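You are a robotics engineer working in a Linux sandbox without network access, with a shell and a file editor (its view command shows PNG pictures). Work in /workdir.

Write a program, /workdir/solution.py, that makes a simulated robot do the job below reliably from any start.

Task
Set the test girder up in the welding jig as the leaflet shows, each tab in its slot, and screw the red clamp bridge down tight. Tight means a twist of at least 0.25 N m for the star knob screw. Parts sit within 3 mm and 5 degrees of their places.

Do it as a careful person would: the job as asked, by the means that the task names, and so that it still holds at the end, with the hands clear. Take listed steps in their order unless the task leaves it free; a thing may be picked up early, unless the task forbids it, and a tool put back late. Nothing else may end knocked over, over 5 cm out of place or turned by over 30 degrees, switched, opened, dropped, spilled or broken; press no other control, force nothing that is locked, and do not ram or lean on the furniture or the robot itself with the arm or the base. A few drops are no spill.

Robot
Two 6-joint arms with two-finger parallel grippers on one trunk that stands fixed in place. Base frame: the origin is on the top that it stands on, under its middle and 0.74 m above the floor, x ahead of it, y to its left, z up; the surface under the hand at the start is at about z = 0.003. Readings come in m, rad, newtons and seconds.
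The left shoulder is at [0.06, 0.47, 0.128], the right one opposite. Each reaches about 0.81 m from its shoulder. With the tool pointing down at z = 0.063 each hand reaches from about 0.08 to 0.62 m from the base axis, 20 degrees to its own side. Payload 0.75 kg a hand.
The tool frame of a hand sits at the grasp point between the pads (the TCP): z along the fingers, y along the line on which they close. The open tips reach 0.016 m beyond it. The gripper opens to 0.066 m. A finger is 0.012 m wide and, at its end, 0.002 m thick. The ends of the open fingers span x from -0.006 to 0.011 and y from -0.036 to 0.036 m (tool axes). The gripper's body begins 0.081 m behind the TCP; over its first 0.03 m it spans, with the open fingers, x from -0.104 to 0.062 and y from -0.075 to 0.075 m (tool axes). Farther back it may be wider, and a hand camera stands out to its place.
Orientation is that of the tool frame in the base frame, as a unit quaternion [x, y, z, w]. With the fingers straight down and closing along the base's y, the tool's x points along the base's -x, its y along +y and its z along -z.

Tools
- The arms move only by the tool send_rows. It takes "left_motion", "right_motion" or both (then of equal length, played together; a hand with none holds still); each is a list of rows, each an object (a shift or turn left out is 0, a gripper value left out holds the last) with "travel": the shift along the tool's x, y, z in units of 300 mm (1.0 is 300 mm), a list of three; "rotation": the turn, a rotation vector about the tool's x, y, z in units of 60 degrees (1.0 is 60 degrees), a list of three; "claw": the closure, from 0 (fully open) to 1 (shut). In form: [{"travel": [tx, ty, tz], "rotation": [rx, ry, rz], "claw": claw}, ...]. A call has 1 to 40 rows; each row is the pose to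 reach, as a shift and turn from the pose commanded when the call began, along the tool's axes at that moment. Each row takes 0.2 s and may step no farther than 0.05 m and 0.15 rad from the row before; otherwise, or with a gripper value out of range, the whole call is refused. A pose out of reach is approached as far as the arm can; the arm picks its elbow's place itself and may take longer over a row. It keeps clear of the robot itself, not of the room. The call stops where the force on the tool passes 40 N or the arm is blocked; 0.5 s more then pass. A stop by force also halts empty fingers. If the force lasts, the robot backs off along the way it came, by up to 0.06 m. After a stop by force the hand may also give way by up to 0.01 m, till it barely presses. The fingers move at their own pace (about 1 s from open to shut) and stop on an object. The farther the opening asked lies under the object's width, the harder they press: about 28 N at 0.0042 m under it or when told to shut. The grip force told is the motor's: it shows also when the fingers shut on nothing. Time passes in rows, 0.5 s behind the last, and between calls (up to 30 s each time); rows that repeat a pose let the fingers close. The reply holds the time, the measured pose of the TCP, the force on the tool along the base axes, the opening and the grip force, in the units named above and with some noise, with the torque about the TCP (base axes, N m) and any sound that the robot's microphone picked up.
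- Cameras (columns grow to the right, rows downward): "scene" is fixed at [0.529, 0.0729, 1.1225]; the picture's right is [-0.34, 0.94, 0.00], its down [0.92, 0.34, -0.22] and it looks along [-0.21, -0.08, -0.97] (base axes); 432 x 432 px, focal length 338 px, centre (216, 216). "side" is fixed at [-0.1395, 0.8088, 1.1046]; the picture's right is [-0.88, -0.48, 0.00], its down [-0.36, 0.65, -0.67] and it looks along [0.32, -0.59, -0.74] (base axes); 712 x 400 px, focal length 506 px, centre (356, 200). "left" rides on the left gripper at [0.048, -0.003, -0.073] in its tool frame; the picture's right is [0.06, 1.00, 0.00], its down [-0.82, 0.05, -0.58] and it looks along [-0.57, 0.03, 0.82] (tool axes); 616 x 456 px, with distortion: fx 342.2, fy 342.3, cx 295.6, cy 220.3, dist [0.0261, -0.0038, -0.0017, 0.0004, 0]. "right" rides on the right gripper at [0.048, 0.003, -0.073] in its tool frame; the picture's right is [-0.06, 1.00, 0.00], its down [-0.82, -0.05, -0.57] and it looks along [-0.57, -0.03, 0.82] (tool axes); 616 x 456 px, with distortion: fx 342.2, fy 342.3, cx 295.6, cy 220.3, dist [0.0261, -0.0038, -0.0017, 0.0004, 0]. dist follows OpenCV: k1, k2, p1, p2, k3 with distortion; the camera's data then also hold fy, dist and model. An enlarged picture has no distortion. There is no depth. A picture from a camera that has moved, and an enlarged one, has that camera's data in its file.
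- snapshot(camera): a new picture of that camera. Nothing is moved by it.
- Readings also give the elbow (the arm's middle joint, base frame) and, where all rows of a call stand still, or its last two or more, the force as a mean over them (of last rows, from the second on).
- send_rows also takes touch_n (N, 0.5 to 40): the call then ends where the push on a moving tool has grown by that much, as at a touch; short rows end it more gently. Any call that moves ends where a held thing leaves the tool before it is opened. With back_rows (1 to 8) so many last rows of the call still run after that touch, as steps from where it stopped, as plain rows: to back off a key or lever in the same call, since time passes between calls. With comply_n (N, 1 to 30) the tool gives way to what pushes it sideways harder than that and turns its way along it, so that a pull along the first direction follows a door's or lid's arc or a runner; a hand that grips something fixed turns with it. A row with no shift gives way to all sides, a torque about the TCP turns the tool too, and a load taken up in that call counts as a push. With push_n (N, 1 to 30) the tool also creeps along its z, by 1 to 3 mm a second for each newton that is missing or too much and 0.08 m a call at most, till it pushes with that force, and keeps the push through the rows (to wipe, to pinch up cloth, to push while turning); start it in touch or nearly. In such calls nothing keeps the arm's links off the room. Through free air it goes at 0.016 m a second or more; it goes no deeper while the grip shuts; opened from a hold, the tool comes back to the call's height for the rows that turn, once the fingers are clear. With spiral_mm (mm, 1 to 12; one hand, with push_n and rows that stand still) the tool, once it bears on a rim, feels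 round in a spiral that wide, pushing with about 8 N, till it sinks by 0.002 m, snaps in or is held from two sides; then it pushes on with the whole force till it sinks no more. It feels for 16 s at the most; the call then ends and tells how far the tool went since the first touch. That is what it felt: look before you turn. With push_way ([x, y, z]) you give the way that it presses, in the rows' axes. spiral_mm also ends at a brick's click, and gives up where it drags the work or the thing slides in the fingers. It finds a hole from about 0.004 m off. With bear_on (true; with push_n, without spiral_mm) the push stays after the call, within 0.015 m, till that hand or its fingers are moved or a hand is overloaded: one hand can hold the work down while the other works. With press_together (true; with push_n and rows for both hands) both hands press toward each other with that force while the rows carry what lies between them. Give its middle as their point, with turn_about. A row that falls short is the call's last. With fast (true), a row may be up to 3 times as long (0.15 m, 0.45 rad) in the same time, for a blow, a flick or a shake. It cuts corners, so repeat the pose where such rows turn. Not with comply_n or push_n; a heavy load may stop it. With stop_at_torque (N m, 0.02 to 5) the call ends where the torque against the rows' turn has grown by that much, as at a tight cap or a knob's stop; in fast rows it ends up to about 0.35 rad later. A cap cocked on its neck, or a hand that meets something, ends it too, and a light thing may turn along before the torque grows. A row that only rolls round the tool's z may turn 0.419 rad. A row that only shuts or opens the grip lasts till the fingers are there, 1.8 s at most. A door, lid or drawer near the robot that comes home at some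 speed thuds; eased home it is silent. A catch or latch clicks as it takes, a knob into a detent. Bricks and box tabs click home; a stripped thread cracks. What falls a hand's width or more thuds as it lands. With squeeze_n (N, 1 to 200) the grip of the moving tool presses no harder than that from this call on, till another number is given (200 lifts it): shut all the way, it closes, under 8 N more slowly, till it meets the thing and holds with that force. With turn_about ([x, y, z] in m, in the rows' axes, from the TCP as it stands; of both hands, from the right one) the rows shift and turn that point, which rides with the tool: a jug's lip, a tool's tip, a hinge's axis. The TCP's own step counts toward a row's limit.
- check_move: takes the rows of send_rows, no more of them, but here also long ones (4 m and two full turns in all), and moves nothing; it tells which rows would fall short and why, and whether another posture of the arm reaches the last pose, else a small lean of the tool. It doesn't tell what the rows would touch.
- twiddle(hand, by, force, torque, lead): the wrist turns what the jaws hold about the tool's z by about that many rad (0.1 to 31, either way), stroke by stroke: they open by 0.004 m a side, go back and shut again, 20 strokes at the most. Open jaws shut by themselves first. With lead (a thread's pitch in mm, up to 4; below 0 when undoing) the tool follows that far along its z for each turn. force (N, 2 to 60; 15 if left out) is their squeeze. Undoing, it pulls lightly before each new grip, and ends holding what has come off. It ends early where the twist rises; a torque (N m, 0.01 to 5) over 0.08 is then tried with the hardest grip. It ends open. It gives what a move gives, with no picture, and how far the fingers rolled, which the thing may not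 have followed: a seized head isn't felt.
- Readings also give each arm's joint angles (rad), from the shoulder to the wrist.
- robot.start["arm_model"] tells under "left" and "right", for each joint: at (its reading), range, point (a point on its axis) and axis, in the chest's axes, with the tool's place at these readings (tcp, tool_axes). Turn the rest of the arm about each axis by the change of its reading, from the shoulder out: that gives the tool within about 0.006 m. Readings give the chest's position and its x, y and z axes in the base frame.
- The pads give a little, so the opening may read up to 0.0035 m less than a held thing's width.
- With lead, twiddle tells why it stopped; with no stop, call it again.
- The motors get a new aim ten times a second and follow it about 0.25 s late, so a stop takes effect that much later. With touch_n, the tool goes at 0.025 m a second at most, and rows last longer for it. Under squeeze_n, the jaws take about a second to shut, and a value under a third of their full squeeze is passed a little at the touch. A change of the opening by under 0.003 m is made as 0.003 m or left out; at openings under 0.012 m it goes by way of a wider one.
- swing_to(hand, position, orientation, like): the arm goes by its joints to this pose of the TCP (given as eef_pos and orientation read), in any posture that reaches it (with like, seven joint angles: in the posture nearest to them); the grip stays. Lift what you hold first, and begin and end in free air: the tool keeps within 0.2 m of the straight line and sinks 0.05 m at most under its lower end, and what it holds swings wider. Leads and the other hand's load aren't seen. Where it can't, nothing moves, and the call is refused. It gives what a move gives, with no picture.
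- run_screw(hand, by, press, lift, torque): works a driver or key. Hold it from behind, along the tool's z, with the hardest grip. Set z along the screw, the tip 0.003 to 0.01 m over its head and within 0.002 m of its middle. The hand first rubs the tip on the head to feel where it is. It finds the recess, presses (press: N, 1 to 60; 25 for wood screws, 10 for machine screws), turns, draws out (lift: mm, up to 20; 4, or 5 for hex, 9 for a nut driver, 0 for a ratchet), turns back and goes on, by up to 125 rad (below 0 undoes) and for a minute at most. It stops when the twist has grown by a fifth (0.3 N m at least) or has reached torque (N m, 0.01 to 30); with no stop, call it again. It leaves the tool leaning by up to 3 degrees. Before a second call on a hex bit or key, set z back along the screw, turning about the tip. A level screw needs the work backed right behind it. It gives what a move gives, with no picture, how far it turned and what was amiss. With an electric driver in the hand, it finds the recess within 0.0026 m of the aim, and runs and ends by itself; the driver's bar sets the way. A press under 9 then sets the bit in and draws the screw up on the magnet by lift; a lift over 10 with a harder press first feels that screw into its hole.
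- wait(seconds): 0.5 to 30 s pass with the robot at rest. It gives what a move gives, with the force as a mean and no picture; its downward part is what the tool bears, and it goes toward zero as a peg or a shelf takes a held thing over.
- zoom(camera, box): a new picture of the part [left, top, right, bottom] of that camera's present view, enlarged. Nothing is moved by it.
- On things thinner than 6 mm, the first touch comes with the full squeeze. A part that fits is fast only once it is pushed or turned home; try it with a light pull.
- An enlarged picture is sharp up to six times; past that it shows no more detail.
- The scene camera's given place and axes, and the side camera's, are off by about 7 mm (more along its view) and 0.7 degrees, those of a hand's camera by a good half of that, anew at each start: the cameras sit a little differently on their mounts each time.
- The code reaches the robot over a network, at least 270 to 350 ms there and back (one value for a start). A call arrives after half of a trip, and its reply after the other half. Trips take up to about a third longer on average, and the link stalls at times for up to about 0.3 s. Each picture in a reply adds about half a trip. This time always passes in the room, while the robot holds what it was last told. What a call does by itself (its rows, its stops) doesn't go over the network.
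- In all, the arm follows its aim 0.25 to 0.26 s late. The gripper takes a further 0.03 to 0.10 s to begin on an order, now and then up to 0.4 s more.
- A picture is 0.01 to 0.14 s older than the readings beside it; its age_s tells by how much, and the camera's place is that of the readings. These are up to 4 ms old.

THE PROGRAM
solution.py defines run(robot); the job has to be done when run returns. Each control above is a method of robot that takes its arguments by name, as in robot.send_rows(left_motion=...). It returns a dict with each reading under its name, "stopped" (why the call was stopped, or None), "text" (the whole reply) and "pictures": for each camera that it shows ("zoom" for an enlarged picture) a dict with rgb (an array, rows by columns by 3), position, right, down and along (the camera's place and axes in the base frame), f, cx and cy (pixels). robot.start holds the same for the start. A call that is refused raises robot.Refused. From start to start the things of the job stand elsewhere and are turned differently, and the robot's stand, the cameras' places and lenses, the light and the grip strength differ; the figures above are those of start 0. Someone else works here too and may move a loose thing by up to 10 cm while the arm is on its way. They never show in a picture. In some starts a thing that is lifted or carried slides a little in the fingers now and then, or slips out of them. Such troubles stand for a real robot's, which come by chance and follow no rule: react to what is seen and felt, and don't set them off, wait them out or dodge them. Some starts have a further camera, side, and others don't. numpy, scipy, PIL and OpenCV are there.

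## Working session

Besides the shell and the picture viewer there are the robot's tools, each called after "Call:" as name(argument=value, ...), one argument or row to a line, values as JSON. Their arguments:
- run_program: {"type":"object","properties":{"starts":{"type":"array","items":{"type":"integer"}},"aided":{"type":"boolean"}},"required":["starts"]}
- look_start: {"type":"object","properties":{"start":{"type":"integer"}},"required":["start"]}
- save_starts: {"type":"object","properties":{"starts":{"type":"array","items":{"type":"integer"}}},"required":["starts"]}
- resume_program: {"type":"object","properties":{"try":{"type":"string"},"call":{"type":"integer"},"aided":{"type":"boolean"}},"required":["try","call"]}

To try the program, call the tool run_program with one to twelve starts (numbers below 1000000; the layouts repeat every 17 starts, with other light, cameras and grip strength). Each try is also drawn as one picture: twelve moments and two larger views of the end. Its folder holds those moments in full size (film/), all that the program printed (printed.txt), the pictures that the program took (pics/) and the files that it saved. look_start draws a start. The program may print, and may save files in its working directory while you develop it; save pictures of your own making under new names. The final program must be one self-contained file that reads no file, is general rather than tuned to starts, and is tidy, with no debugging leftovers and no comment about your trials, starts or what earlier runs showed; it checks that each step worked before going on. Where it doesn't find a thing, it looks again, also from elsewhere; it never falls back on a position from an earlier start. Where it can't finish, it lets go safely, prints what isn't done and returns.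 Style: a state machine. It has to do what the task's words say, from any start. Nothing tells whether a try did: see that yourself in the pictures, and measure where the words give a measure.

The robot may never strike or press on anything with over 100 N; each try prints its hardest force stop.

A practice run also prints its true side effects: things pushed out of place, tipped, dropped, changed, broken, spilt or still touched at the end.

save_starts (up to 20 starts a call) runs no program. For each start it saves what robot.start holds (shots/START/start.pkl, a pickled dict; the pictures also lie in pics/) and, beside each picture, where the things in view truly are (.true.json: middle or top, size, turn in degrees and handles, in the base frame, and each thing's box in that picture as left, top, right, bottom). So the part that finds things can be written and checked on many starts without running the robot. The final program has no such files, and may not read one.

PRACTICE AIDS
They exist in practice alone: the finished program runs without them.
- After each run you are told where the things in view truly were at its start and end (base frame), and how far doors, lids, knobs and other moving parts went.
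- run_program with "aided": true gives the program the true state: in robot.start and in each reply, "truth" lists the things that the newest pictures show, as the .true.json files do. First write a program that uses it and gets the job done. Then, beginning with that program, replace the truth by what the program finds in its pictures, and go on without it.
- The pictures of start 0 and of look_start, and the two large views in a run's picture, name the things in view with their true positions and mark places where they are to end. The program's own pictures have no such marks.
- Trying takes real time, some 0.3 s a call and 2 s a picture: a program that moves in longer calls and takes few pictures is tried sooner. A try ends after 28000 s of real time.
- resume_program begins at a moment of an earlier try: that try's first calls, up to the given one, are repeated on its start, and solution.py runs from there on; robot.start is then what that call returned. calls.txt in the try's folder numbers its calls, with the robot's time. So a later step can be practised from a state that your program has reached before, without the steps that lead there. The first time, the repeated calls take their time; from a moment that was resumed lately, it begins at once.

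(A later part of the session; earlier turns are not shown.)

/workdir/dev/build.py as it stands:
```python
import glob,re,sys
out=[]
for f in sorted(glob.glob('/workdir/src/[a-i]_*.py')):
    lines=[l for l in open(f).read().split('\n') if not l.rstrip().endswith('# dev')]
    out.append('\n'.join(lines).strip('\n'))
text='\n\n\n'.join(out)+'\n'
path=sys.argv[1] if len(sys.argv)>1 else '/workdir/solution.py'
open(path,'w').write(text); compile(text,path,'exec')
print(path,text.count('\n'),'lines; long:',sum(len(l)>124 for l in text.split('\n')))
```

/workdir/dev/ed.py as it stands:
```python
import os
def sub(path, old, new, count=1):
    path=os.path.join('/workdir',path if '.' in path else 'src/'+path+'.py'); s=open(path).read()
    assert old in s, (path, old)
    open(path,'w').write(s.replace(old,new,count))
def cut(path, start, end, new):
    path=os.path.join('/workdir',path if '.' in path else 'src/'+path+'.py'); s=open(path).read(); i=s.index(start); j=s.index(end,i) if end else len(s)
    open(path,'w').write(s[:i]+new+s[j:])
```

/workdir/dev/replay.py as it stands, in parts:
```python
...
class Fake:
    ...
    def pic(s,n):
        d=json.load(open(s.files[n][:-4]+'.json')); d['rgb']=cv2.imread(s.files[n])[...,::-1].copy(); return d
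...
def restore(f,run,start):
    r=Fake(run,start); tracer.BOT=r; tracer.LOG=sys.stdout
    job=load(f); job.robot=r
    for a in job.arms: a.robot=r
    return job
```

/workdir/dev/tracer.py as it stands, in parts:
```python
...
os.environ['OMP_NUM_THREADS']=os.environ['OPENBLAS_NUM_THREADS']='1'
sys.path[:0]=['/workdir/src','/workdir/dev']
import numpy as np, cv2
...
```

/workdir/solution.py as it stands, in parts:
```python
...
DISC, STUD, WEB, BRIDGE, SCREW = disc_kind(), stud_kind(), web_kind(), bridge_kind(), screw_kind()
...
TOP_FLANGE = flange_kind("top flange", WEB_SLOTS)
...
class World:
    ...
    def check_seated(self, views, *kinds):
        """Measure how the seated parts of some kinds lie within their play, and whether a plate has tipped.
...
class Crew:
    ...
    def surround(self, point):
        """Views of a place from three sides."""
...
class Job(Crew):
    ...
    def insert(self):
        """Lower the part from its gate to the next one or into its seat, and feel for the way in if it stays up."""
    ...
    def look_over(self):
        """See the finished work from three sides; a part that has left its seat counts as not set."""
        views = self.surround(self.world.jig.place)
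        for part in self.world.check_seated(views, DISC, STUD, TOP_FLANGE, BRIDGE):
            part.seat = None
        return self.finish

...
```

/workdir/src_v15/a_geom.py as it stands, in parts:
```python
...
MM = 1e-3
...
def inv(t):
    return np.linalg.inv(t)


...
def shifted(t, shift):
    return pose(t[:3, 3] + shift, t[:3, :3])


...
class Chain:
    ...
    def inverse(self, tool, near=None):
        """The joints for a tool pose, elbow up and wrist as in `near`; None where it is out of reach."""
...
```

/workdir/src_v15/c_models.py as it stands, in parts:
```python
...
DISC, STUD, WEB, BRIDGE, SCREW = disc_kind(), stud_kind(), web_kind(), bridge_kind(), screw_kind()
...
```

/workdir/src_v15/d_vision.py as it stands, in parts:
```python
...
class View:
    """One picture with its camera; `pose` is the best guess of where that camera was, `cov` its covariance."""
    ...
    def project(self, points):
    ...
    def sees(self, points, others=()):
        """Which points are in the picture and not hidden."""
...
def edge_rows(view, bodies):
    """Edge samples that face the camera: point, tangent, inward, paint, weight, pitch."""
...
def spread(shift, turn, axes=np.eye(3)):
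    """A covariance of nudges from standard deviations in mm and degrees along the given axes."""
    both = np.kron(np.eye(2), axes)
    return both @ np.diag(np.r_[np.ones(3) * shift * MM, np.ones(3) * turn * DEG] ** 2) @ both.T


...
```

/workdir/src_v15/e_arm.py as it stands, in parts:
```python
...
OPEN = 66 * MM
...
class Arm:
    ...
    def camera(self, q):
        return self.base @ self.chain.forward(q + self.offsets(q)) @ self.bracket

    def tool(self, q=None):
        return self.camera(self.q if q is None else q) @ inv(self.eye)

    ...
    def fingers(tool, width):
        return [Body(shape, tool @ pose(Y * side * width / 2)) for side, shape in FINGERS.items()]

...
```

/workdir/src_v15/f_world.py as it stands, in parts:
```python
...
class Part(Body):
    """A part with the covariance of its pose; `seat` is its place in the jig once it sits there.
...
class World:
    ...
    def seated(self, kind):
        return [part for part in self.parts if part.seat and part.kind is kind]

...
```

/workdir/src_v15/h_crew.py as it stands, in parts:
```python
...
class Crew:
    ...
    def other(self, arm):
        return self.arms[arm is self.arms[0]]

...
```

View /tmp/s.png

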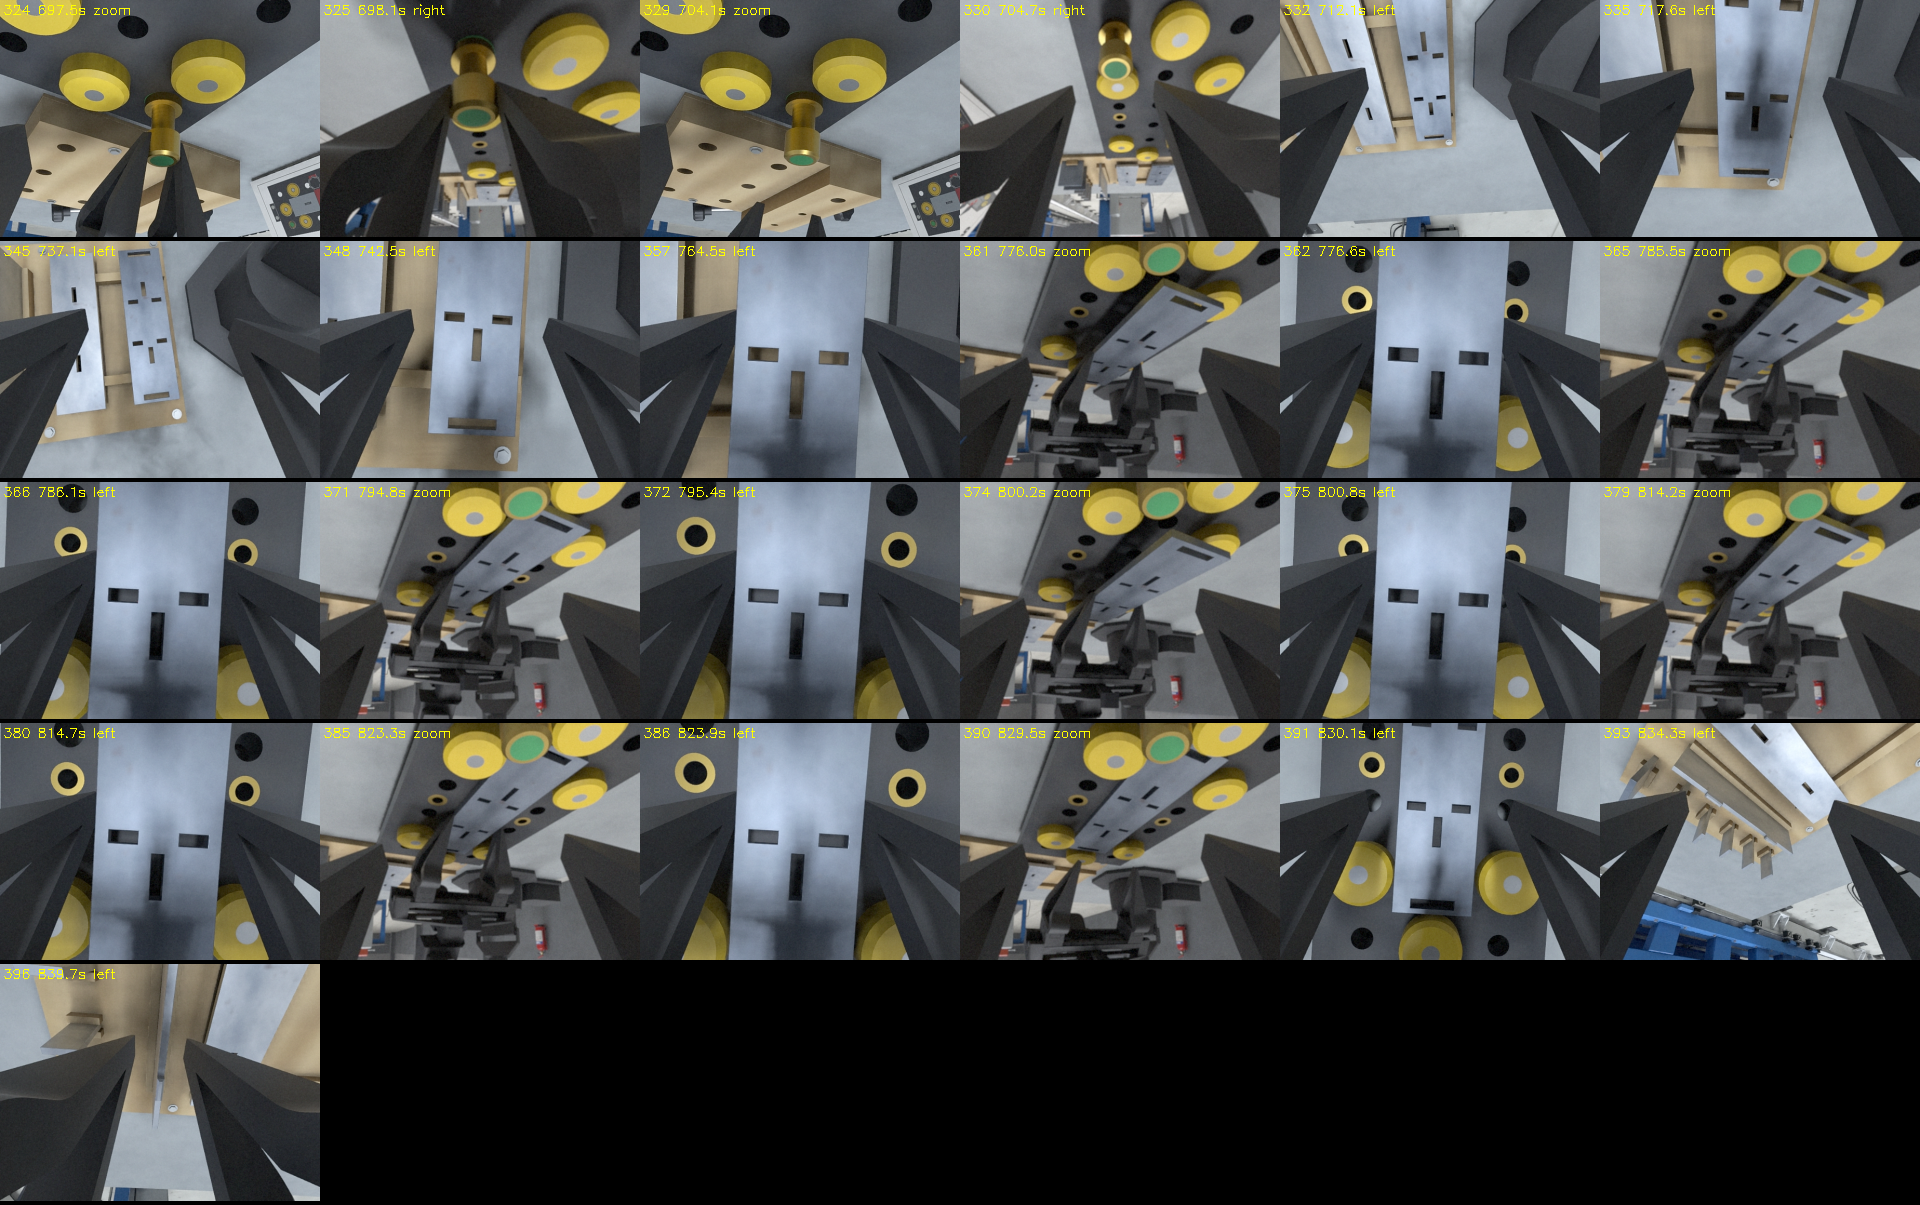

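```bash
cd /workdir; cat > /tmp/e2.py <<'E'
import sys; sys.path.insert(0,'/workdir/dev')
from ed import *
sub('i_job','''        """See the finished work from three sides; a part that has left its seat counts as not set."""
        views = self.surround(self.world.jig.place)
        for part in self.world.check_seated(views, DISC, STUD, TOP_FLANGE, BRIDGE):
            part.seat = None
''','''        """See the finished work from three sides; a part that a second, closer look misses too counts as not set."""
        world = self.world
        for part in world.check_seated(self.surround(world.jig.place), DISC, STUD, TOP_FLANGE, BRIDGE):
            if part in world.check_seated(self.surround(part.spot), part.kind):
                part.seat = None
''')
E
python /tmp/e2.py; python dev/build.py; python dev/unused.py solution.py; sed -n 1,40p solution.py; grep -nE '#|"""' solution.py | grep -iE "trial|start|earlier|run |tried|debug|todo|practice" 
```

```text
/workdir/solution.py 3393 lines; long: 0
dups []
"""Sets the test girder up in the welding jig, in the leaflet's order, and screws the clamp bridge down.

Things are found and measured by fitting edge models to pictures. The jig serves as the reference from which each
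arm learns where its camera and fingers truly are. The state machine is the class Job, at the end of this file.
"""
import contextlib
import functools
import itertools
import math

import cv2
import numpy as np
from scipy.sparse.csgraph import dijkstra
from scipy.spatial import ConvexHull
from scipy.spatial.transform import Rotation

MM = 1e-3
DEG = math.pi / 180
X, Y, Z = np.eye(3)
HANDS = ("left", "right")


class Trouble(Exception):
    """A step did not work; the message says what was noticed."""


# ---------------------------------------------------------------- poses

def rot(vector):
    return cv2.Rodrigues(np.array(vector, float))[0]


def rotvec(matrix):
    return Rotation.from_matrix(matrix).as_rotvec()


def pose(place=(0, 0, 0), turn=None):
    out = np.eye(4)
    out[:3, 3] = place
    if turn is not None:
242:        """A convex turned piece from (radius, z) pairs that run upward."""
```

```bash
cd /workdir; cat > /tmp/r8.py <<'E'
import sys; sys.path.insert(0,'/workdir/dev')
from replay import *
ims=[]
for s in (313,317,321):
    job=restore(f'/tmp/j{s}.pkl',f'044_start{s}',s); w=job.world; tracer.LOG=open('/dev/null','w')
    w.parts=[]
    for step in w.steps:
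        for seat in step:
            p=Part(seat.kind,seat.pose if seat.kind is not SCREW else shifted(seat.pose,-Z*9*MM),spread(1,1)); p.seat=seat; w.parts.append(p)
    for a in job.arms: a.q=a.rest; a.width=OPEN
    a=job.arms[0]; a.q=a.chain.inverse(View(job.robot.pic(max(job.robot.files))).given@inv(a.mount))
    for a in job.arms:
        def follow(path,stride,a=a): a.q=path[-1]
        a.follow=follow
    stud=w.seated(STUD)[0]
    def sight(arm,target,size=None):
        v=copy.copy(arm.lens); v.pose=arm.camera(arm.q); v.blind=arm.fingers(arm.tool(),OPEN)+job.other(arm).bodies()
        im=np.zeros((v.height,v.width,3),np.uint8)
        for bodies,col in (([w.jig]+[p for p in w.parts if p is not stud],(200,200,200)),([stud],(0,255,255))):
            rows=edge_rows(v,bodies); n=len(rows); rows=rows[v.sees(rows[:,:3],w.bodies())]
            for p in v.project(rows[:,:3]): cv2.circle(im,tuple(int(x) for x in p),1,col,-1)
        cv2.putText(im,'%d %s %.2f'%(s,arm.hand,len(rows)/n),(3,20),0,0.7,(255,255,0),2); ims.append(cv2.resize(im,(460,340),interpolation=cv2.INTER_AREA))
        return v
    import copy
    job.sight=sight; print(len(job.surround(stud.spot)))
cv2.imwrite('/tmp/s.png',np.vstack([np.hstack(ims[i:i+3]) for i in range(0,9,3)]))
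E
python /tmp/r8.py 2>&1 | tail
```

```text
3
3
3
```

View /tmp/s.png

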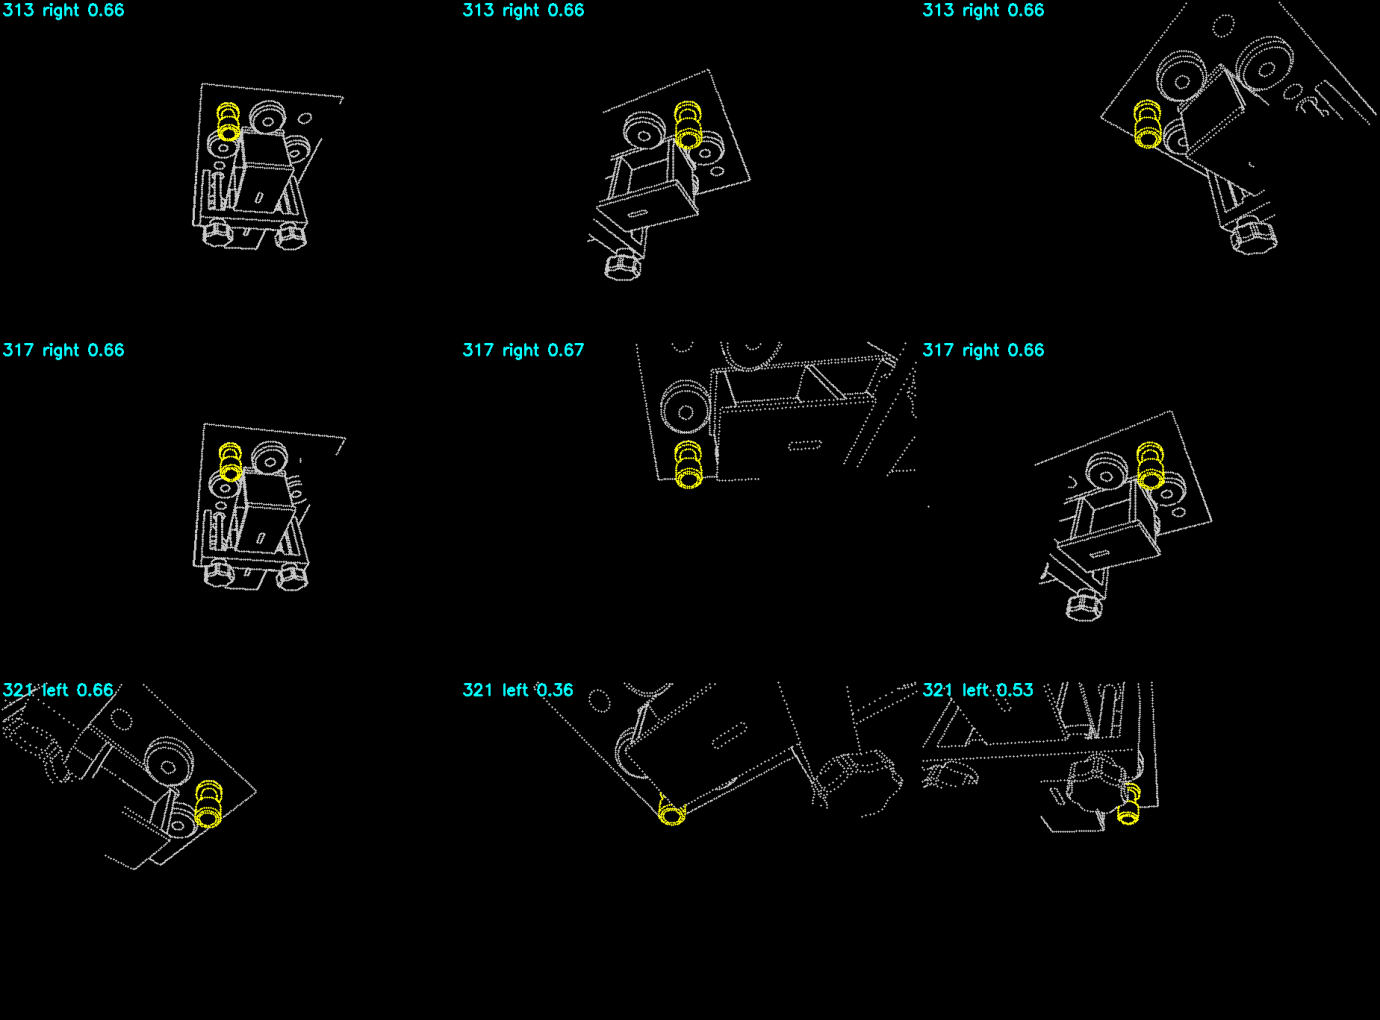

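```bash
cd /workdir; cp -r src src_v16; cp solution.py built_045.py; grep -nE "open\(|pickle|/workdir|truth|# dev" solution.py; python -c "import solution"; df -h /workdir | tail -1
```

```text
/dev/vda        252G   12G   70G  14% /
```

Call:
run_program(
  starts=[322,323,324,325,326,327,328,329,330,331,332,333],
)

```text
start 322: the program ran to its end; ended at 2371 s after 1077 calls; force stops 0; side effects: none; picture: runs/046_start322/film.png
truly, at the start (base frame, m): dark bottom flange middle [0.226, 0.485, 0.023], turned -90.0 degrees; bright top flange middle [0.316, 0.485, 0.023], turned -90.0 degrees; long web plate middle [0.385, 0.485, 0.04], turned -90.0 degrees; narrow stiffener middle [0.452, 0.597, 0.037], turned -90.0 degrees; narrow stiffener middle [0.452, 0.552, 0.037], turned -90.0 degrees; narrow stiffener middle [0.452, 0.507, 0.037], turned -90.0 degrees; narrow stiffener middle [0.452, 0.462, 0.037], turned -90.0 degrees; girder end plate middle [0.452, 0.417, 0.037], turned -90.0 degrees; girder end plate middle [0.452, 0.372, 0.037], turned -90.0 degrees; yellow stop disc middle [0.352, -0.032, 0.017], turned 85.0 degrees; yellow stop disc middle [0.223, -0.296, 0.017], turned -12.0 degrees; yellow stop disc middle [0.409, -0.353, 0.017], turned 149.0 degrees; yellow stop disc middle [0.1, -0.241, 0.017], turned 94.0 degrees; yellow stop disc middle [0.402, 0.112, 0.017], turned 151.0 degrees; yellow stop disc middle [0.375, -0.251, 0.023], turned -90.0 degrees; brass earth stud middle [0.452, -0.099, 0.058], turned -90.0 degrees
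truly, at the end (base frame, m): dark bottom flange middle [0.278, 0.149, 0.033], turned 90.0 degrees; bright top flange middle [0.279, 0.15, 0.099], turned 90.0 degrees; long web plate middle [0.279, 0.15, 0.066], turned 90.0 degrees; narrow stiffener middle [0.263, 0.121, 0.063], turned -90.0 degrees; narrow stiffener middle [0.263, 0.177, 0.063], turned -90.0 degrees; narrow stiffener middle [0.294, 0.177, 0.063], turned -89.0 degrees; narrow stiffener middle [0.294, 0.121, 0.063], turned -90.0 degrees; girder end plate middle [0.278, 0.054, 0.063], turned -90.0 degrees; girder end plate middle [0.279, 0.245, 0.063], turned -90.0 degrees; yellow stop disc middle [0.328, 0.225, 0.027], turned 114.0 degrees; yellow stop disc middle [0.328, 0.075, 0.027], turned 3.0 degrees; yellow stop disc middle [0.228, 0.075, 0.027], turned -121.0 degrees; yellow stop disc middle [0.228, 0.225, 0.027], turned 8.0 degrees; yellow stop disc middle [0.278, 0.275, 0.027], turned 150.0 degrees; yellow stop disc middle [0.278, 0.025, 0.027], turned -31.0 degrees; brass earth stud middle [0.328, 0.025, 0.042], turned -60.0 degrees
Trouble: the left arm stopped: out of reach
The girder is set up and clamped.

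start 323: the program ran to its end; ended at 2544 s after 1129 calls; force stops 0; side effects: none; picture: runs/046_start323/film.png
truly, at the start (base frame, m): dark bottom flange middle [0.226, 0.335, 0.023], turned -90.0 degrees; bright top flange middle [0.316, 0.335, 0.023], turned -90.0 degrees; long web plate middle [0.385, 0.335, 0.04], turned -90.0 degrees; narrow stiffener middle [0.452, 0.447, 0.037], turned -90.0 degrees; narrow stiffener middle [0.452, 0.402, 0.037], turned -90.0 degrees; narrow stiffener middle [0.452, 0.357, 0.037], turned -90.0 degrees; narrow stiffener middle [0.452, 0.312, 0.037], turned -90.0 degrees; girder end plate middle [0.452, 0.267, 0.037], turned -90.0 degrees; girder end plate middle [0.452, 0.222, 0.037], turned -90.0 degrees; yellow stop disc middle [0.084, -0.136, 0.017], turned 58.0 degrees; yellow stop disc middle [0.586, -0.384, 0.017], turned -176.0 degrees; yellow stop disc middle [0.214, -0.43, 0.017], turned -158.0 degrees; yellow stop disc middle [0.302, -0.494, 0.017], turned 121.0 degrees; yellow stop disc middle [0.456, -0.096, 0.017], turned 162.0 degrees; yellow stop disc middle [0.58, -0.317, 0.017], turned 161.0 degrees; brass earth stud middle [0.452, -0.249, 0.058], turned -90.0 degrees
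truly, at the end (base frame, m): dark bottom flange middle [0.278, 0.0, 0.033], turned -90.0 degrees; bright top flange middle [0.278, -0.001, 0.099], turned -90.0 degrees; long web plate middle [0.278, 0.0, 0.066], turned -90.0 degrees; narrow stiffener middle [0.294, 0.028, 0.063], turned -90.0 degrees; narrow stiffener middle [0.262, 0.028, 0.063], turned 90.0 degrees; narrow stiffener middle [0.262, -0.028, 0.063], turned -91.0 degrees; narrow stiffener middle [0.293, -0.028, 0.063], turned -90.0 degrees; girder end plate middle [0.278, 0.096, 0.063], turned -89.0 degrees; girder end plate middle [0.278, -0.096, 0.063], turned -90.0 degrees; yellow stop disc middle [0.278, 0.125, 0.027], turned -17.0 degrees; yellow stop disc middle [0.228, 0.075, 0.027], turned -86.0 degrees; yellow stop disc middle [0.278, -0.125, 0.027], turned -112.0 degrees; yellow stop disc middle [0.328, -0.075, 0.027], turned -178.0 degrees; yellow stop disc middle [0.228, -0.075, 0.027], turned -137.0 degrees; yellow stop disc middle [0.328, 0.075, 0.027], turned -139.0 degrees; brass earth stud middle [0.328, -0.125, 0.042], turned -63.0 degrees
The girder is set up and clamped.

start 324: the program ran to its end; ended at 2576 s after 1152 calls; force stops 1, the hardest at 40 N; side effects: none; picture: runs/046_start324/film.png
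truly, at the start (base frame, m): dark bottom flange middle [0.226, 0.485, 0.023], turned -90.0 degrees; bright top flange middle [0.316, 0.485, 0.023], turned -90.0 degrees; long web plate middle [0.385, 0.485, 0.04], turned -90.0 degrees; narrow stiffener middle [0.452, 0.597, 0.037], turned -90.0 degrees; narrow stiffener middle [0.452, 0.552, 0.037], turned -90.0 degrees; narrow stiffener middle [0.452, 0.507, 0.037], turned -90.0 degrees; narrow stiffener middle [0.452, 0.462, 0.037], turned -90.0 degrees; girder end plate middle [0.452, 0.417, 0.037], turned -90.0 degrees; girder end plate middle [0.452, 0.372, 0.037], turned -90.0 degrees; yellow stop disc middle [0.137, 0.057, 0.017], turned -103.0 degrees; yellow stop disc middle [0.102, -0.268, 0.017], turned 12.0 degrees; yellow stop disc middle [0.202, -0.346, 0.017], turned 136.0 degrees; yellow stop disc middle [0.408, 0.256, 0.017], turned -24.0 degrees; yellow stop disc middle [0.113, -0.178, 0.017], turned 92.0 degrees; yellow stop disc middle [0.171, -0.272, 0.017], turned 100.0 degrees; brass earth stud middle [0.452, -0.099, 0.058], turned -90.0 degrees
truly, at the end (base frame, m): dark bottom flange middle [0.278, 0.149, 0.033], turned -90.0 degrees; bright top flange middle [0.278, 0.149, 0.099], turned 89.0 degrees; long web plate middle [0.278, 0.149, 0.066], turned 89.0 degrees; narrow stiffener middle [0.263, 0.121, 0.063], turned 90.0 degrees; narrow stiffener middle [0.263, 0.177, 0.063], turned -90.0 degrees; narrow stiffener middle [0.293, 0.121, 0.063], turned -90.0 degrees; narrow stiffener middle [0.294, 0.177, 0.063], turned -91.0 degrees; girder end plate middle [0.277, 0.053, 0.063], turned -90.0 degrees; girder end plate middle [0.279, 0.245, 0.063], turned -91.0 degrees; yellow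 stop disc middle [0.328, 0.225, 0.027], turned -149.0 degrees; yellow stop disc middle [0.278, 0.025, 0.027], turned -18.0 degrees; yellow stop disc middle [0.328, 0.075, 0.027], turned 12.0 degrees; yellow stop disc middle [0.278, 0.275, 0.027], turned -27.0 degrees; yellow stop disc middle [0.228, 0.225, 0.027], turned 77.0 degrees; yellow stop disc middle [0.228, 0.075, 0.027], turned -35.0 degrees; brass earth stud middle [0.328, 0.025, 0.042], turned -46.0 degrees
Trouble: the stop disc is no longer where it was
Trouble: the left arm stopped: out of reach
The girder is set up and clamped.

start 325: the program ran to its end; ended at 371 s after 388 calls; force stops 0; side effects: none; picture: runs/046_start325/film.png
truly, at the start (base frame, m): dark bottom flange middle [0.226, 0.385, 0.023], turned -90.0 degrees; bright top flange middle [0.318, 0.384, 0.023], turned -93.0 degrees; long web plate middle [0.385, 0.385, 0.04], turned -90.0 degrees; narrow stiffener middle [0.452, 0.497, 0.037], turned -90.0 degrees; narrow stiffener middle [0.452, 0.452, 0.037], turned -90.0 degrees; narrow stiffener middle [0.452, 0.407, 0.037], turned -90.0 degrees; narrow stiffener middle [0.452, 0.362, 0.037], turned -90.0 degrees; girder end plate middle [0.452, 0.317, 0.037], turned -90.0 degrees; girder end plate middle [0.452, 0.272, 0.037], turned -90.0 degrees; yellow stop disc middle [0.434, 0.054, 0.017], turned 115.0 degrees; yellow stop disc middle [0.057, -0.154, 0.017], turned -110.0 degrees; yellow stop disc middle [0.538, -0.239, 0.017], turned -77.0 degrees; yellow stop disc middle [0.095, -0.043, 0.017], turned -69.0 degrees; yellow stop disc middle [0.451, -0.038, 0.017], turned -2.0 degrees; yellow stop disc middle [0.316, -0.439, 0.017], turned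 -130.0 degrees; brass earth stud middle [0.452, -0.199, 0.058], turned -90.0 degrees
truly, at the end (base frame, m): dark bottom flange middle [0.226, 0.385, 0.023], turned -90.0 degrees; bright top flange middle [0.318, 0.384, 0.023], turned -93.0 degrees; long web plate middle [0.385, 0.385, 0.04], turned -90.0 degrees; narrow stiffener middle [0.452, 0.497, 0.037], turned -90.0 degrees; narrow stiffener middle [0.452, 0.452, 0.037], turned -90.0 degrees; narrow stiffener middle [0.452, 0.407, 0.037], turned -90.0 degrees; narrow stiffener middle [0.452, 0.362, 0.037], turned -90.0 degrees; girder end plate middle [0.452, 0.317, 0.037], turned -90.0 degrees; girder end plate middle [0.452, 0.272, 0.037], turned -90.0 degrees; yellow stop disc middle [0.434, 0.054, 0.017], turned 115.0 degrees; yellow stop disc middle [0.057, -0.154, 0.017], turned -110.0 degrees; yellow stop disc middle [0.538, -0.239, 0.017], turned -77.0 degrees; yellow stop disc middle [0.095, -0.043, 0.017], turned -69.0 degrees; yellow stop disc middle [0.451, -0.038, 0.017], turned -2.0 degrees; yellow stop disc middle [0.316, -0.439, 0.017], turned -130.0 degrees; brass earth stud middle [0.452, -0.199, 0.058], turned -90.0 degrees
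Trouble: the right arm stopped: out of reach
Trouble: the left camera does not make out the jig
Trouble: the left camera does not make out the jig
Trouble: the left camera does not make out the jig
Trouble: the left camera does not make out the jig
Trouble: the left camera does not make out the jig
Trouble: the left camera does not make out the jig
Trouble: the left camera does not make out the jig
Trouble: the left camera does not make out the jig
Trouble: the left camera does not make out the jig
Trouble: the left camera does not make out the jig
Trouble: the left camera does not make out the jig
Trouble: the left camera does not make out the jig
Trouble: the left camera does not make out the jig
Trouble: the left camera does not make out the jig
Trouble: the left camera does not make out the jig
Trouble: the left camera does not make out the jig
Trouble: the left camera does not make out the jig
Trouble: the left camera does not make out the jig
Trouble: the left camera does not make out the jig
Trouble: the left camera does not make out the jig
Trouble: the left camera does not make out the jig
Trouble: the left camera does not make out the jig
Trouble: the left camera does not make out the jig
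Not done: 6 x stop disc not set; 1 x brass stud not set; 1 x bottom flange not set; 1 x web not set; 4 x stiffener not set; 2 x end plate not set; 1 x top flange not set; 1 x clamp bridge not set; 2 x star knob screw not set; 2 x star knob screw not tight

start 326: the program ran to its end; ended at 2159 s after 1026 calls; force stops 0; side effects: none; picture: runs/046_start326/film.png
truly, at the start (base frame, m): dark bottom flange middle [0.226, 0.385, 0.023], turned -90.0 degrees; bright top flange middle [0.316, 0.385, 0.023], turned -90.0 degrees; long web plate middle [0.385, 0.385, 0.04], turned -90.0 degrees; narrow stiffener middle [0.452, 0.497, 0.037], turned -90.0 degrees; narrow stiffener middle [0.452, 0.452, 0.037], turned -90.0 degrees; narrow stiffener middle [0.452, 0.407, 0.037], turned -90.0 degrees; narrow stiffener middle [0.452, 0.362, 0.037], turned -90.0 degrees; girder end plate middle [0.452, 0.317, 0.037], turned -90.0 degrees; girder end plate middle [0.452, 0.272, 0.037], turned -90.0 degrees; yellow stop disc middle [0.035, -0.136, 0.017], turned -95.0 degrees; yellow stop disc middle [0.44, -0.055, 0.017], turned -67.0 degrees; yellow stop disc middle [0.352, -0.138, 0.017], turned -109.0 degrees; yellow stop disc middle [0.417, 0.135, 0.017], turned 50.0 degrees; yellow stop disc middle [0.17, -0.075, 0.017], turned 42.0 degrees; yellow stop disc middle [0.471, -0.437, 0.017], turned 117.0 degrees; brass earth stud middle [0.452, -0.199, 0.058], turned -90.0 degrees
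truly, at the end (base frame, m): dark bottom flange middle [0.278, 0.049, 0.033], turned -90.0 degrees; bright top flange middle [0.278, 0.048, 0.099], turned -90.0 degrees; long web plate middle [0.278, 0.048, 0.066], turned -90.0 degrees; narrow stiffener middle [0.294, 0.077, 0.063], turned -90.0 degrees; narrow stiffener middle [0.294, 0.021, 0.063], turned -89.0 degrees; narrow stiffener middle [0.263, 0.021, 0.063], turned -91.0 degrees; narrow stiffener middle [0.263, 0.077, 0.063], turned 90.0 degrees; girder end plate middle [0.279, -0.047, 0.063], turned -89.0 degrees; girder end plate middle [0.278, 0.145, 0.063], turned -90.0 degrees; yellow stop disc middle [0.278, 0.175, 0.027], turned -169.0 degrees; yellow stop disc middle [0.228, -0.025, 0.027], turned 14.0 degrees; yellow stop disc middle [0.328, -0.025, 0.027], turned -109.0 degrees; yellow stop disc middle [0.328, 0.125, 0.027], turned 36.0 degrees; yellow stop disc middle [0.228, 0.125, 0.027], turned -48.0 degrees; yellow stop disc middle [0.278, -0.075, 0.027], turned 164.0 degrees; brass earth stud middle [0.328, -0.075, 0.042], turned -75.0 degrees
Trouble: the left arm stopped: stopped in row 9 (left hand): the held thing left the tool; the commanded pose is now the measured one
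Trouble: the right arm stopped: out of reach
The girder is set up and clamped.

start 327: the program ran to its end; ended at 2678 s after 1193 calls; force stops 0; side effects: none; picture: runs/046_start327/film.png
truly, at the start (base frame, m): dark bottom flange middle [0.176, 0.185, 0.023], turned -90.0 degrees; bright top flange middle [0.266, 0.185, 0.023], turned -90.0 degrees; long web plate middle [0.335, 0.185, 0.04], turned -90.0 degrees; narrow stiffener middle [0.402, 0.297, 0.037], turned -90.0 degrees; narrow stiffener middle [0.402, 0.252, 0.037], turned -90.0 degrees; narrow stiffener middle [0.402, 0.207, 0.037], turned -90.0 degrees; narrow stiffener middle [0.402, 0.162, 0.037], turned -90.0 degrees; girder end plate middle [0.402, 0.117, 0.037], turned -90.0 degrees; girder end plate middle [0.402, 0.072, 0.037], turned -90.0 degrees; yellow stop disc middle [0.357, -0.074, 0.017], turned -39.0 degrees; yellow stop disc middle [0.5, -0.501, 0.017], turned 94.0 degrees; yellow stop disc middle [0.375, -0.333, 0.017], turned -15.0 degrees; yellow stop disc middle [0.276, -0.328, 0.021], turned 1.0 degrees; yellow stop disc middle [0.576, -0.476, 0.017], turned 173.0 degrees; yellow stop disc middle [0.277, -0.678, 0.017], turned 4.0 degrees; brass earth stud middle [0.402, -0.399, 0.058], turned -90.0 degrees
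truly, at the end (base frame, m): dark bottom flange middle [0.229, -0.151, 0.033], turned -90.0 degrees; bright top flange middle [0.228, -0.151, 0.099], turned 90.0 degrees; long web plate middle [0.229, -0.151, 0.066], turned 90.0 degrees; narrow stiffener middle [0.245, -0.179, 0.063], turned 90.0 degrees; narrow stiffener middle [0.213, -0.123, 0.063], turned -89.0 degrees; narrow stiffener middle [0.213, -0.179, 0.063], turned 90.0 degrees; narrow stiffener middle [0.244, -0.123, 0.063], turned -90.0 degrees; girder end plate middle [0.229, -0.247, 0.063], turned -90.0 degrees; girder end plate middle [0.228, -0.055, 0.063], turned -89.0 degrees; yellow stop disc middle [0.178, -0.225, 0.027], turned -40.0 degrees; yellow stop disc middle [0.278, -0.225, 0.027], turned 140.0 degrees; yellow stop disc middle [0.228, -0.275, 0.027], turned -46.0 degrees; yellow stop disc middle [0.178, -0.075, 0.027], turned -161.0 degrees; yellow stop disc middle [0.278, -0.075, 0.027], turned -112.0 degrees; yellow stop disc middle [0.228, -0.025, 0.027], turned 18.0 degrees; brass earth stud middle [0.278, -0.275, 0.042], turned -59.0 degrees
The girder is set up and clamped.

start 328: the program ran to its end; ended at 2032 s after 953 calls; force stops 0; side effects: none; picture: runs/046_start328/film.png
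truly, at the start (base frame, m): dark bottom flange middle [0.226, 0.385, 0.023], turned -90.0 degrees; bright top flange middle [0.32, 0.385, 0.023], turned -90.0 degrees; long web plate middle [0.385, 0.385, 0.04], turned -90.0 degrees; narrow stiffener middle [0.452, 0.497, 0.037], turned -90.0 degrees; narrow stiffener middle [0.452, 0.452, 0.037], turned -90.0 degrees; narrow stiffener middle [0.452, 0.407, 0.037], turned -90.0 degrees; narrow stiffener middle [0.452, 0.362, 0.037], turned -90.0 degrees; girder end plate middle [0.452, 0.317, 0.037], turned -90.0 degrees; girder end plate middle [0.452, 0.272, 0.037], turned -90.0 degrees; yellow stop disc middle [0.641, -0.192, 0.017], turned 68.0 degrees; yellow stop disc middle [0.471, 0.069, 0.017], turned 2.0 degrees; yellow stop disc middle [0.464, -0.097, 0.017], turned 97.0 degrees; yellow stop disc middle [0.34, -0.465, 0.017], turned -14.0 degrees; yellow stop disc middle [0.113, -0.267, 0.017], turned -76.0 degrees; yellow stop disc middle [0.234, -0.342, 0.017], turned -66.0 degrees; brass earth stud middle [0.452, -0.199, 0.058], turned -90.0 degrees
truly, at the end (base frame, m): dark bottom flange middle [0.278, 0.05, 0.033], turned -90.0 degrees; bright top flange middle [0.278, 0.051, 0.099], turned -90.0 degrees; long web plate middle [0.278, 0.05, 0.066], turned -90.0 degrees; narrow stiffener middle [0.294, 0.022, 0.063], turned -90.0 degrees; narrow stiffener middle [0.293, 0.078, 0.063], turned -89.0 degrees; narrow stiffener middle [0.263, 0.022, 0.063], turned 90.0 degrees; narrow stiffener middle [0.262, 0.078, 0.063], turned 91.0 degrees; girder end plate middle [0.278, -0.046, 0.063], turned -90.0 degrees; girder end plate middle [0.278, 0.146, 0.063], turned -90.0 degrees; yellow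 stop disc middle [0.278, 0.175, 0.027], turned 128.0 degrees; yellow stop disc middle [0.328, 0.125, 0.027], turned -14.0 degrees; yellow stop disc middle [0.328, -0.025, 0.027], turned 127.0 degrees; yellow stop disc middle [0.278, -0.075, 0.027], turned 45.0 degrees; yellow stop disc middle [0.228, 0.125, 0.027], turned -152.0 degrees; yellow stop disc middle [0.228, -0.025, 0.027], turned -82.0 degrees; brass earth stud middle [0.328, -0.075, 0.042], turned -75.0 degrees
The girder is set up and clamped.

start 329: the program ran to its end; ended at 2176 s after 1041 calls; force stops 1, the hardest at 40 N; side effects: none; picture: runs/046_start329/film.png
truly, at the start (base frame, m): dark bottom flange middle [0.226, 0.385, 0.023], turned -90.0 degrees; bright top flange middle [0.319, 0.385, 0.023], turned -91.0 degrees; long web plate middle [0.385, 0.385, 0.04], turned -90.0 degrees; narrow stiffener middle [0.452, 0.497, 0.037], turned -90.0 degrees; narrow stiffener middle [0.452, 0.452, 0.037], turned -90.0 degrees; narrow stiffener middle [0.452, 0.407, 0.037], turned -90.0 degrees; narrow stiffener middle [0.452, 0.362, 0.037], turned -90.0 degrees; girder end plate middle [0.452, 0.317, 0.037], turned -90.0 degrees; girder end plate middle [0.452, 0.272, 0.037], turned -90.0 degrees; yellow stop disc middle [0.363, -0.457, 0.017], turned -158.0 degrees; yellow stop disc middle [0.42, 0.006, 0.017], turned 1.0 degrees; yellow stop disc middle [0.083, -0.088, 0.017], turned 37.0 degrees; yellow stop disc middle [0.398, 0.17, 0.017], turned 80.0 degrees; yellow stop disc middle [0.555, -0.218, 0.017], turned -143.0 degrees; yellow stop disc middle [0.473, -0.444, 0.017], turned 130.0 degrees; brass earth stud middle [0.452, -0.199, 0.058], turned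 -90.0 degrees
truly, at the end (base frame, m): dark bottom flange middle [0.278, 0.051, 0.033], turned -90.0 degrees; bright top flange middle [0.278, 0.05, 0.099], turned -90.0 degrees; long web plate middle [0.278, 0.05, 0.066], turned -90.0 degrees; narrow stiffener middle [0.294, 0.079, 0.063], turned -90.0 degrees; narrow stiffener middle [0.294, 0.022, 0.063], turned -90.0 degrees; narrow stiffener middle [0.263, 0.023, 0.063], turned -90.0 degrees; narrow stiffener middle [0.263, 0.078, 0.063], turned 90.0 degrees; girder end plate middle [0.278, -0.046, 0.063], turned -90.0 degrees; girder end plate middle [0.278, 0.147, 0.063], turned -90.0 degrees; yellow stop disc middle [0.278, -0.075, 0.027], turned -97.0 degrees; yellow stop disc middle [0.278, 0.175, 0.027], turned 1.0 degrees; yellow stop disc middle [0.228, 0.125, 0.027], turned -22.0 degrees; yellow stop disc middle [0.328, 0.125, 0.027], turned 81.0 degrees; yellow stop disc middle [0.228, -0.025, 0.027], turned -36.0 degrees; yellow stop disc middle [0.328, -0.025, 0.027], turned 161.0 degrees; brass earth stud middle [0.328, -0.075, 0.042], turned -60.0 degrees
Trouble: the right arm stopped: stopped in row 5 (right hand): the force on the tool passed its limit at 40 N (the readings are from after the stop); the commanded pose is now the measured one
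The girder is set up and clamped.

start 330: the program ran to its end; ended at 2347 s after 1090 calls; force stops 0; side effects: none; picture: runs/046_start330/film.png
truly, at the start (base frame, m): dark bottom flange middle [0.226, 0.385, 0.023], turned -90.0 degrees; bright top flange middle [0.316, 0.385, 0.023], turned -90.0 degrees; long web plate middle [0.385, 0.385, 0.04], turned -90.0 degrees; narrow stiffener middle [0.452, 0.497, 0.037], turned -90.0 degrees; narrow stiffener middle [0.452, 0.452, 0.037], turned -90.0 degrees; narrow stiffener middle [0.452, 0.407, 0.037], turned -90.0 degrees; narrow stiffener middle [0.452, 0.362, 0.037], turned -90.0 degrees; girder end plate middle [0.452, 0.317, 0.037], turned -90.0 degrees; girder end plate middle [0.452, 0.272, 0.037], turned -90.0 degrees; yellow stop disc middle [0.092, -0.21, 0.017], turned 105.0 degrees; yellow stop disc middle [0.628, -0.272, 0.017], turned 99.0 degrees; yellow stop disc middle [0.39, -0.083, 0.017], turned -135.0 degrees; yellow stop disc middle [0.558, -0.293, 0.017], turned 29.0 degrees; yellow stop disc middle [0.419, -0.007, 0.017], turned 177.0 degrees; yellow stop disc middle [0.224, -0.467, 0.017], turned -23.0 degrees; brass earth stud middle [0.452, -0.199, 0.058], turned -90.0 degrees
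truly, at the end (base frame, m): dark bottom flange middle [0.278, 0.049, 0.033], turned -90.0 degrees; bright top flange middle [0.278, 0.049, 0.099], turned -90.0 degrees; long web plate middle [0.278, 0.049, 0.066], turned -90.0 degrees; narrow stiffener middle [0.294, 0.077, 0.063], turned -90.0 degrees; narrow stiffener middle [0.293, 0.021, 0.063], turned -90.0 degrees; narrow stiffener middle [0.262, 0.021, 0.063], turned 90.0 degrees; narrow stiffener middle [0.263, 0.077, 0.063], turned 90.0 degrees; girder end plate middle [0.278, -0.047, 0.063], turned -90.0 degrees; girder end plate middle [0.279, 0.145, 0.063], turned -90.0 degrees; yellow stop disc middle [0.278, 0.175, 0.027], turned 149.0 degrees; yellow stop disc middle [0.228, 0.125, 0.027], turned 142.0 degrees; yellow stop disc middle [0.228, -0.025, 0.027], turned -121.0 degrees; yellow stop disc middle [0.328, -0.025, 0.027], turned 87.0 degrees; yellow stop disc middle [0.328, 0.125, 0.027], turned 176.0 degrees; yellow stop disc middle [0.278, -0.075, 0.027], turned -8.0 degrees; brass earth stud middle [0.328, -0.075, 0.042], turned -61.0 degrees
The girder is set up and clamped.

start 331: the program ran to its end; ended at 2310 s after 1064 calls; force stops 0; side effects: none; picture: runs/046_start331/film.png
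truly, at the start (base frame, m): dark bottom flange middle [0.226, 0.485, 0.023], turned -90.0 degrees; bright top flange middle [0.316, 0.485, 0.023], turned -90.0 degrees; long web plate middle [0.385, 0.485, 0.04], turned -90.0 degrees; narrow stiffener middle [0.452, 0.597, 0.037], turned -90.0 degrees; narrow stiffener middle [0.452, 0.552, 0.037], turned -90.0 degrees; narrow stiffener middle [0.452, 0.507, 0.037], turned -90.0 degrees; narrow stiffener middle [0.452, 0.462, 0.037], turned -90.0 degrees; girder end plate middle [0.452, 0.417, 0.037], turned -90.0 degrees; girder end plate middle [0.452, 0.372, 0.037], turned -90.0 degrees; yellow stop disc middle [0.386, 0.184, 0.017], turned -9.0 degrees; yellow stop disc middle [0.3, -0.175, 0.023], turned -90.0 degrees; yellow stop disc middle [0.086, -0.047, 0.017], turned -140.0 degrees; yellow stop disc middle [0.231, -0.03, 0.015], turned 4.0 degrees; yellow stop disc middle [0.478, 0.012, 0.017], turned 98.0 degrees; yellow stop disc middle [0.154, -0.147, 0.017], turned -2.0 degrees; brass earth stud middle [0.452, -0.099, 0.058], turned -90.0 degrees
truly, at the end (base frame, m): dark bottom flange middle [0.279, 0.15, 0.033], turned -90.0 degrees; bright top flange middle [0.279, 0.151, 0.099], turned 90.0 degrees; long web plate middle [0.279, 0.15, 0.066], turned 90.0 degrees; narrow stiffener middle [0.263, 0.122, 0.063], turned -90.0 degrees; narrow stiffener middle [0.263, 0.178, 0.063], turned -90.0 degrees; narrow stiffener middle [0.294, 0.122, 0.063], turned -90.0 degrees; narrow stiffener middle [0.294, 0.178, 0.063], turned -89.0 degrees; girder end plate middle [0.28, 0.054, 0.063], turned -90.0 degrees; girder end plate middle [0.279, 0.246, 0.063], turned -90.0 degrees; yellow stop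 disc middle [0.278, 0.275, 0.027], turned -39.0 degrees; yellow stop disc middle [0.278, 0.025, 0.027], turned -59.0 degrees; yellow stop disc middle [0.328, 0.225, 0.027], turned -110.0 degrees; yellow stop disc middle [0.228, 0.225, 0.027], turned -74.0 degrees; yellow stop disc middle [0.328, 0.075, 0.027], turned 8.0 degrees; yellow stop disc middle [0.228, 0.075, 0.027], turned -19.0 degrees; brass earth stud middle [0.328, 0.025, 0.042], turned -46.0 degrees
The girder is set up and clamped.

start 332: the program ran to its end; ended at 2278 s after 1026 calls; force stops 0; side effects: none; picture: runs/046_start332/film.png
truly, at the start (base frame, m): dark bottom flange middle [0.226, 0.335, 0.023], turned -90.0 degrees; bright top flange middle [0.316, 0.335, 0.023], turned -90.0 degrees; long web plate middle [0.385, 0.335, 0.04], turned -90.0 degrees; narrow stiffener middle [0.452, 0.447, 0.037], turned -90.0 degrees; narrow stiffener middle [0.452, 0.402, 0.037], turned -90.0 degrees; narrow stiffener middle [0.452, 0.357, 0.037], turned -90.0 degrees; narrow stiffener middle [0.452, 0.312, 0.037], turned -90.0 degrees; girder end plate middle [0.452, 0.267, 0.037], turned -90.0 degrees; girder end plate middle [0.452, 0.222, 0.037], turned -90.0 degrees; yellow stop disc middle [0.239, -0.499, 0.017], turned -103.0 degrees; yellow stop disc middle [0.161, -0.301, 0.017], turned 85.0 degrees; yellow stop disc middle [0.171, -0.137, 0.017], turned -76.0 degrees; yellow stop disc middle [0.167, -0.215, 0.017], turned -107.0 degrees; yellow stop disc middle [0.136, -0.021, 0.017], turned -1.0 degrees; yellow stop disc middle [0.463, -0.494, 0.017], turned 31.0 degrees; brass earth stud middle [0.452, -0.249, 0.058], turned -90.0 degrees
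truly, at the end (base frame, m): dark bottom flange middle [0.278, -0.001, 0.033], turned -90.0 degrees; bright top flange middle [0.278, -0.001, 0.099], turned -90.0 degrees; long web plate middle [0.278, -0.001, 0.066], turned -91.0 degrees; narrow stiffener middle [0.294, 0.027, 0.063], turned -91.0 degrees; narrow stiffener middle [0.262, -0.029, 0.063], turned -91.0 degrees; narrow stiffener middle [0.294, -0.029, 0.063], turned -90.0 degrees; narrow stiffener middle [0.262, 0.027, 0.063], turned -90.0 degrees; girder end plate middle [0.279, 0.095, 0.063], turned -90.0 degrees; girder end plate middle [0.277, -0.097, 0.063], turned -90.0 degrees; yellow stop disc middle [0.278, -0.125, 0.027], turned -42.0 degrees; yellow stop disc middle [0.228, -0.075, 0.027], turned 85.0 degrees; yellow stop disc middle [0.328, 0.075, 0.027], turned -179.0 degrees; yellow stop disc middle [0.228, 0.075, 0.027], turned -91.0 degrees; yellow stop disc middle [0.278, 0.125, 0.027], turned -30.0 degrees; yellow stop disc middle [0.328, -0.075, 0.027], turned 93.0 degrees; brass earth stud middle [0.328, -0.125, 0.042], turned -60.0 degrees
The girder is set up and clamped.

start 333: the program ran to its end; ended at 2185 s after 1030 calls; force stops 0; side effects: none; picture: runs/046_start333/film.png
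truly, at the start (base frame, m): dark bottom flange middle [0.226, 0.485, 0.023], turned -90.0 degrees; bright top flange middle [0.316, 0.485, 0.023], turned -90.0 degrees; long web plate middle [0.385, 0.485, 0.04], turned -90.0 degrees; narrow stiffener middle [0.452, 0.597, 0.037], turned -90.0 degrees; narrow stiffener middle [0.452, 0.552, 0.037], turned -90.0 degrees; narrow stiffener middle [0.452, 0.507, 0.037], turned -90.0 degrees; narrow stiffener middle [0.452, 0.462, 0.037], turned -90.0 degrees; girder end plate middle [0.452, 0.417, 0.037], turned -90.0 degrees; girder end plate middle [0.452, 0.372, 0.037], turned -90.0 degrees; yellow stop disc middle [0.132, -0.052, 0.017], turned 75.0 degrees; yellow stop disc middle [0.382, -0.031, 0.017], turned -168.0 degrees; yellow stop disc middle [0.249, -0.182, 0.015], turned 17.0 degrees; yellow stop disc middle [0.669, -0.154, 0.017], turned 94.0 degrees; yellow stop disc middle [0.273, -0.038, 0.017], turned 161.0 degrees; yellow stop disc middle [0.165, -0.264, 0.017], turned -86.0 degrees; brass earth stud middle [0.452, -0.099, 0.058], turned -90.0 degrees
truly, at the end (base frame, m): dark bottom flange middle [0.278, 0.149, 0.033], turned -90.0 degrees; bright top flange middle [0.278, 0.149, 0.099], turned 89.0 degrees; long web plate middle [0.278, 0.149, 0.066], turned 89.0 degrees; narrow stiffener middle [0.262, 0.121, 0.063], turned 90.0 degrees; narrow stiffener middle [0.263, 0.177, 0.063], turned -90.0 degrees; narrow stiffener middle [0.294, 0.177, 0.063], turned -90.0 degrees; narrow stiffener middle [0.294, 0.121, 0.063], turned -90.0 degrees; girder end plate middle [0.277, 0.053, 0.063], turned -90.0 degrees; girder end plate middle [0.279, 0.245, 0.063], turned -90.0 degrees; yellow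 stop disc middle [0.278, 0.275, 0.027], turned 29.0 degrees; yellow stop disc middle [0.278, 0.025, 0.027], turned -152.0 degrees; yellow stop disc middle [0.328, 0.075, 0.027], turned -45.0 degrees; yellow stop disc middle [0.228, 0.225, 0.027], turned 139.0 degrees; yellow stop disc middle [0.328, 0.225, 0.027], turned -154.0 degrees; yellow stop disc middle [0.228, 0.075, 0.027], turned -68.0 degrees; brass earth stud middle [0.328, 0.025, 0.042], turned -46.0 degrees
The girder is set up and clamped.
```

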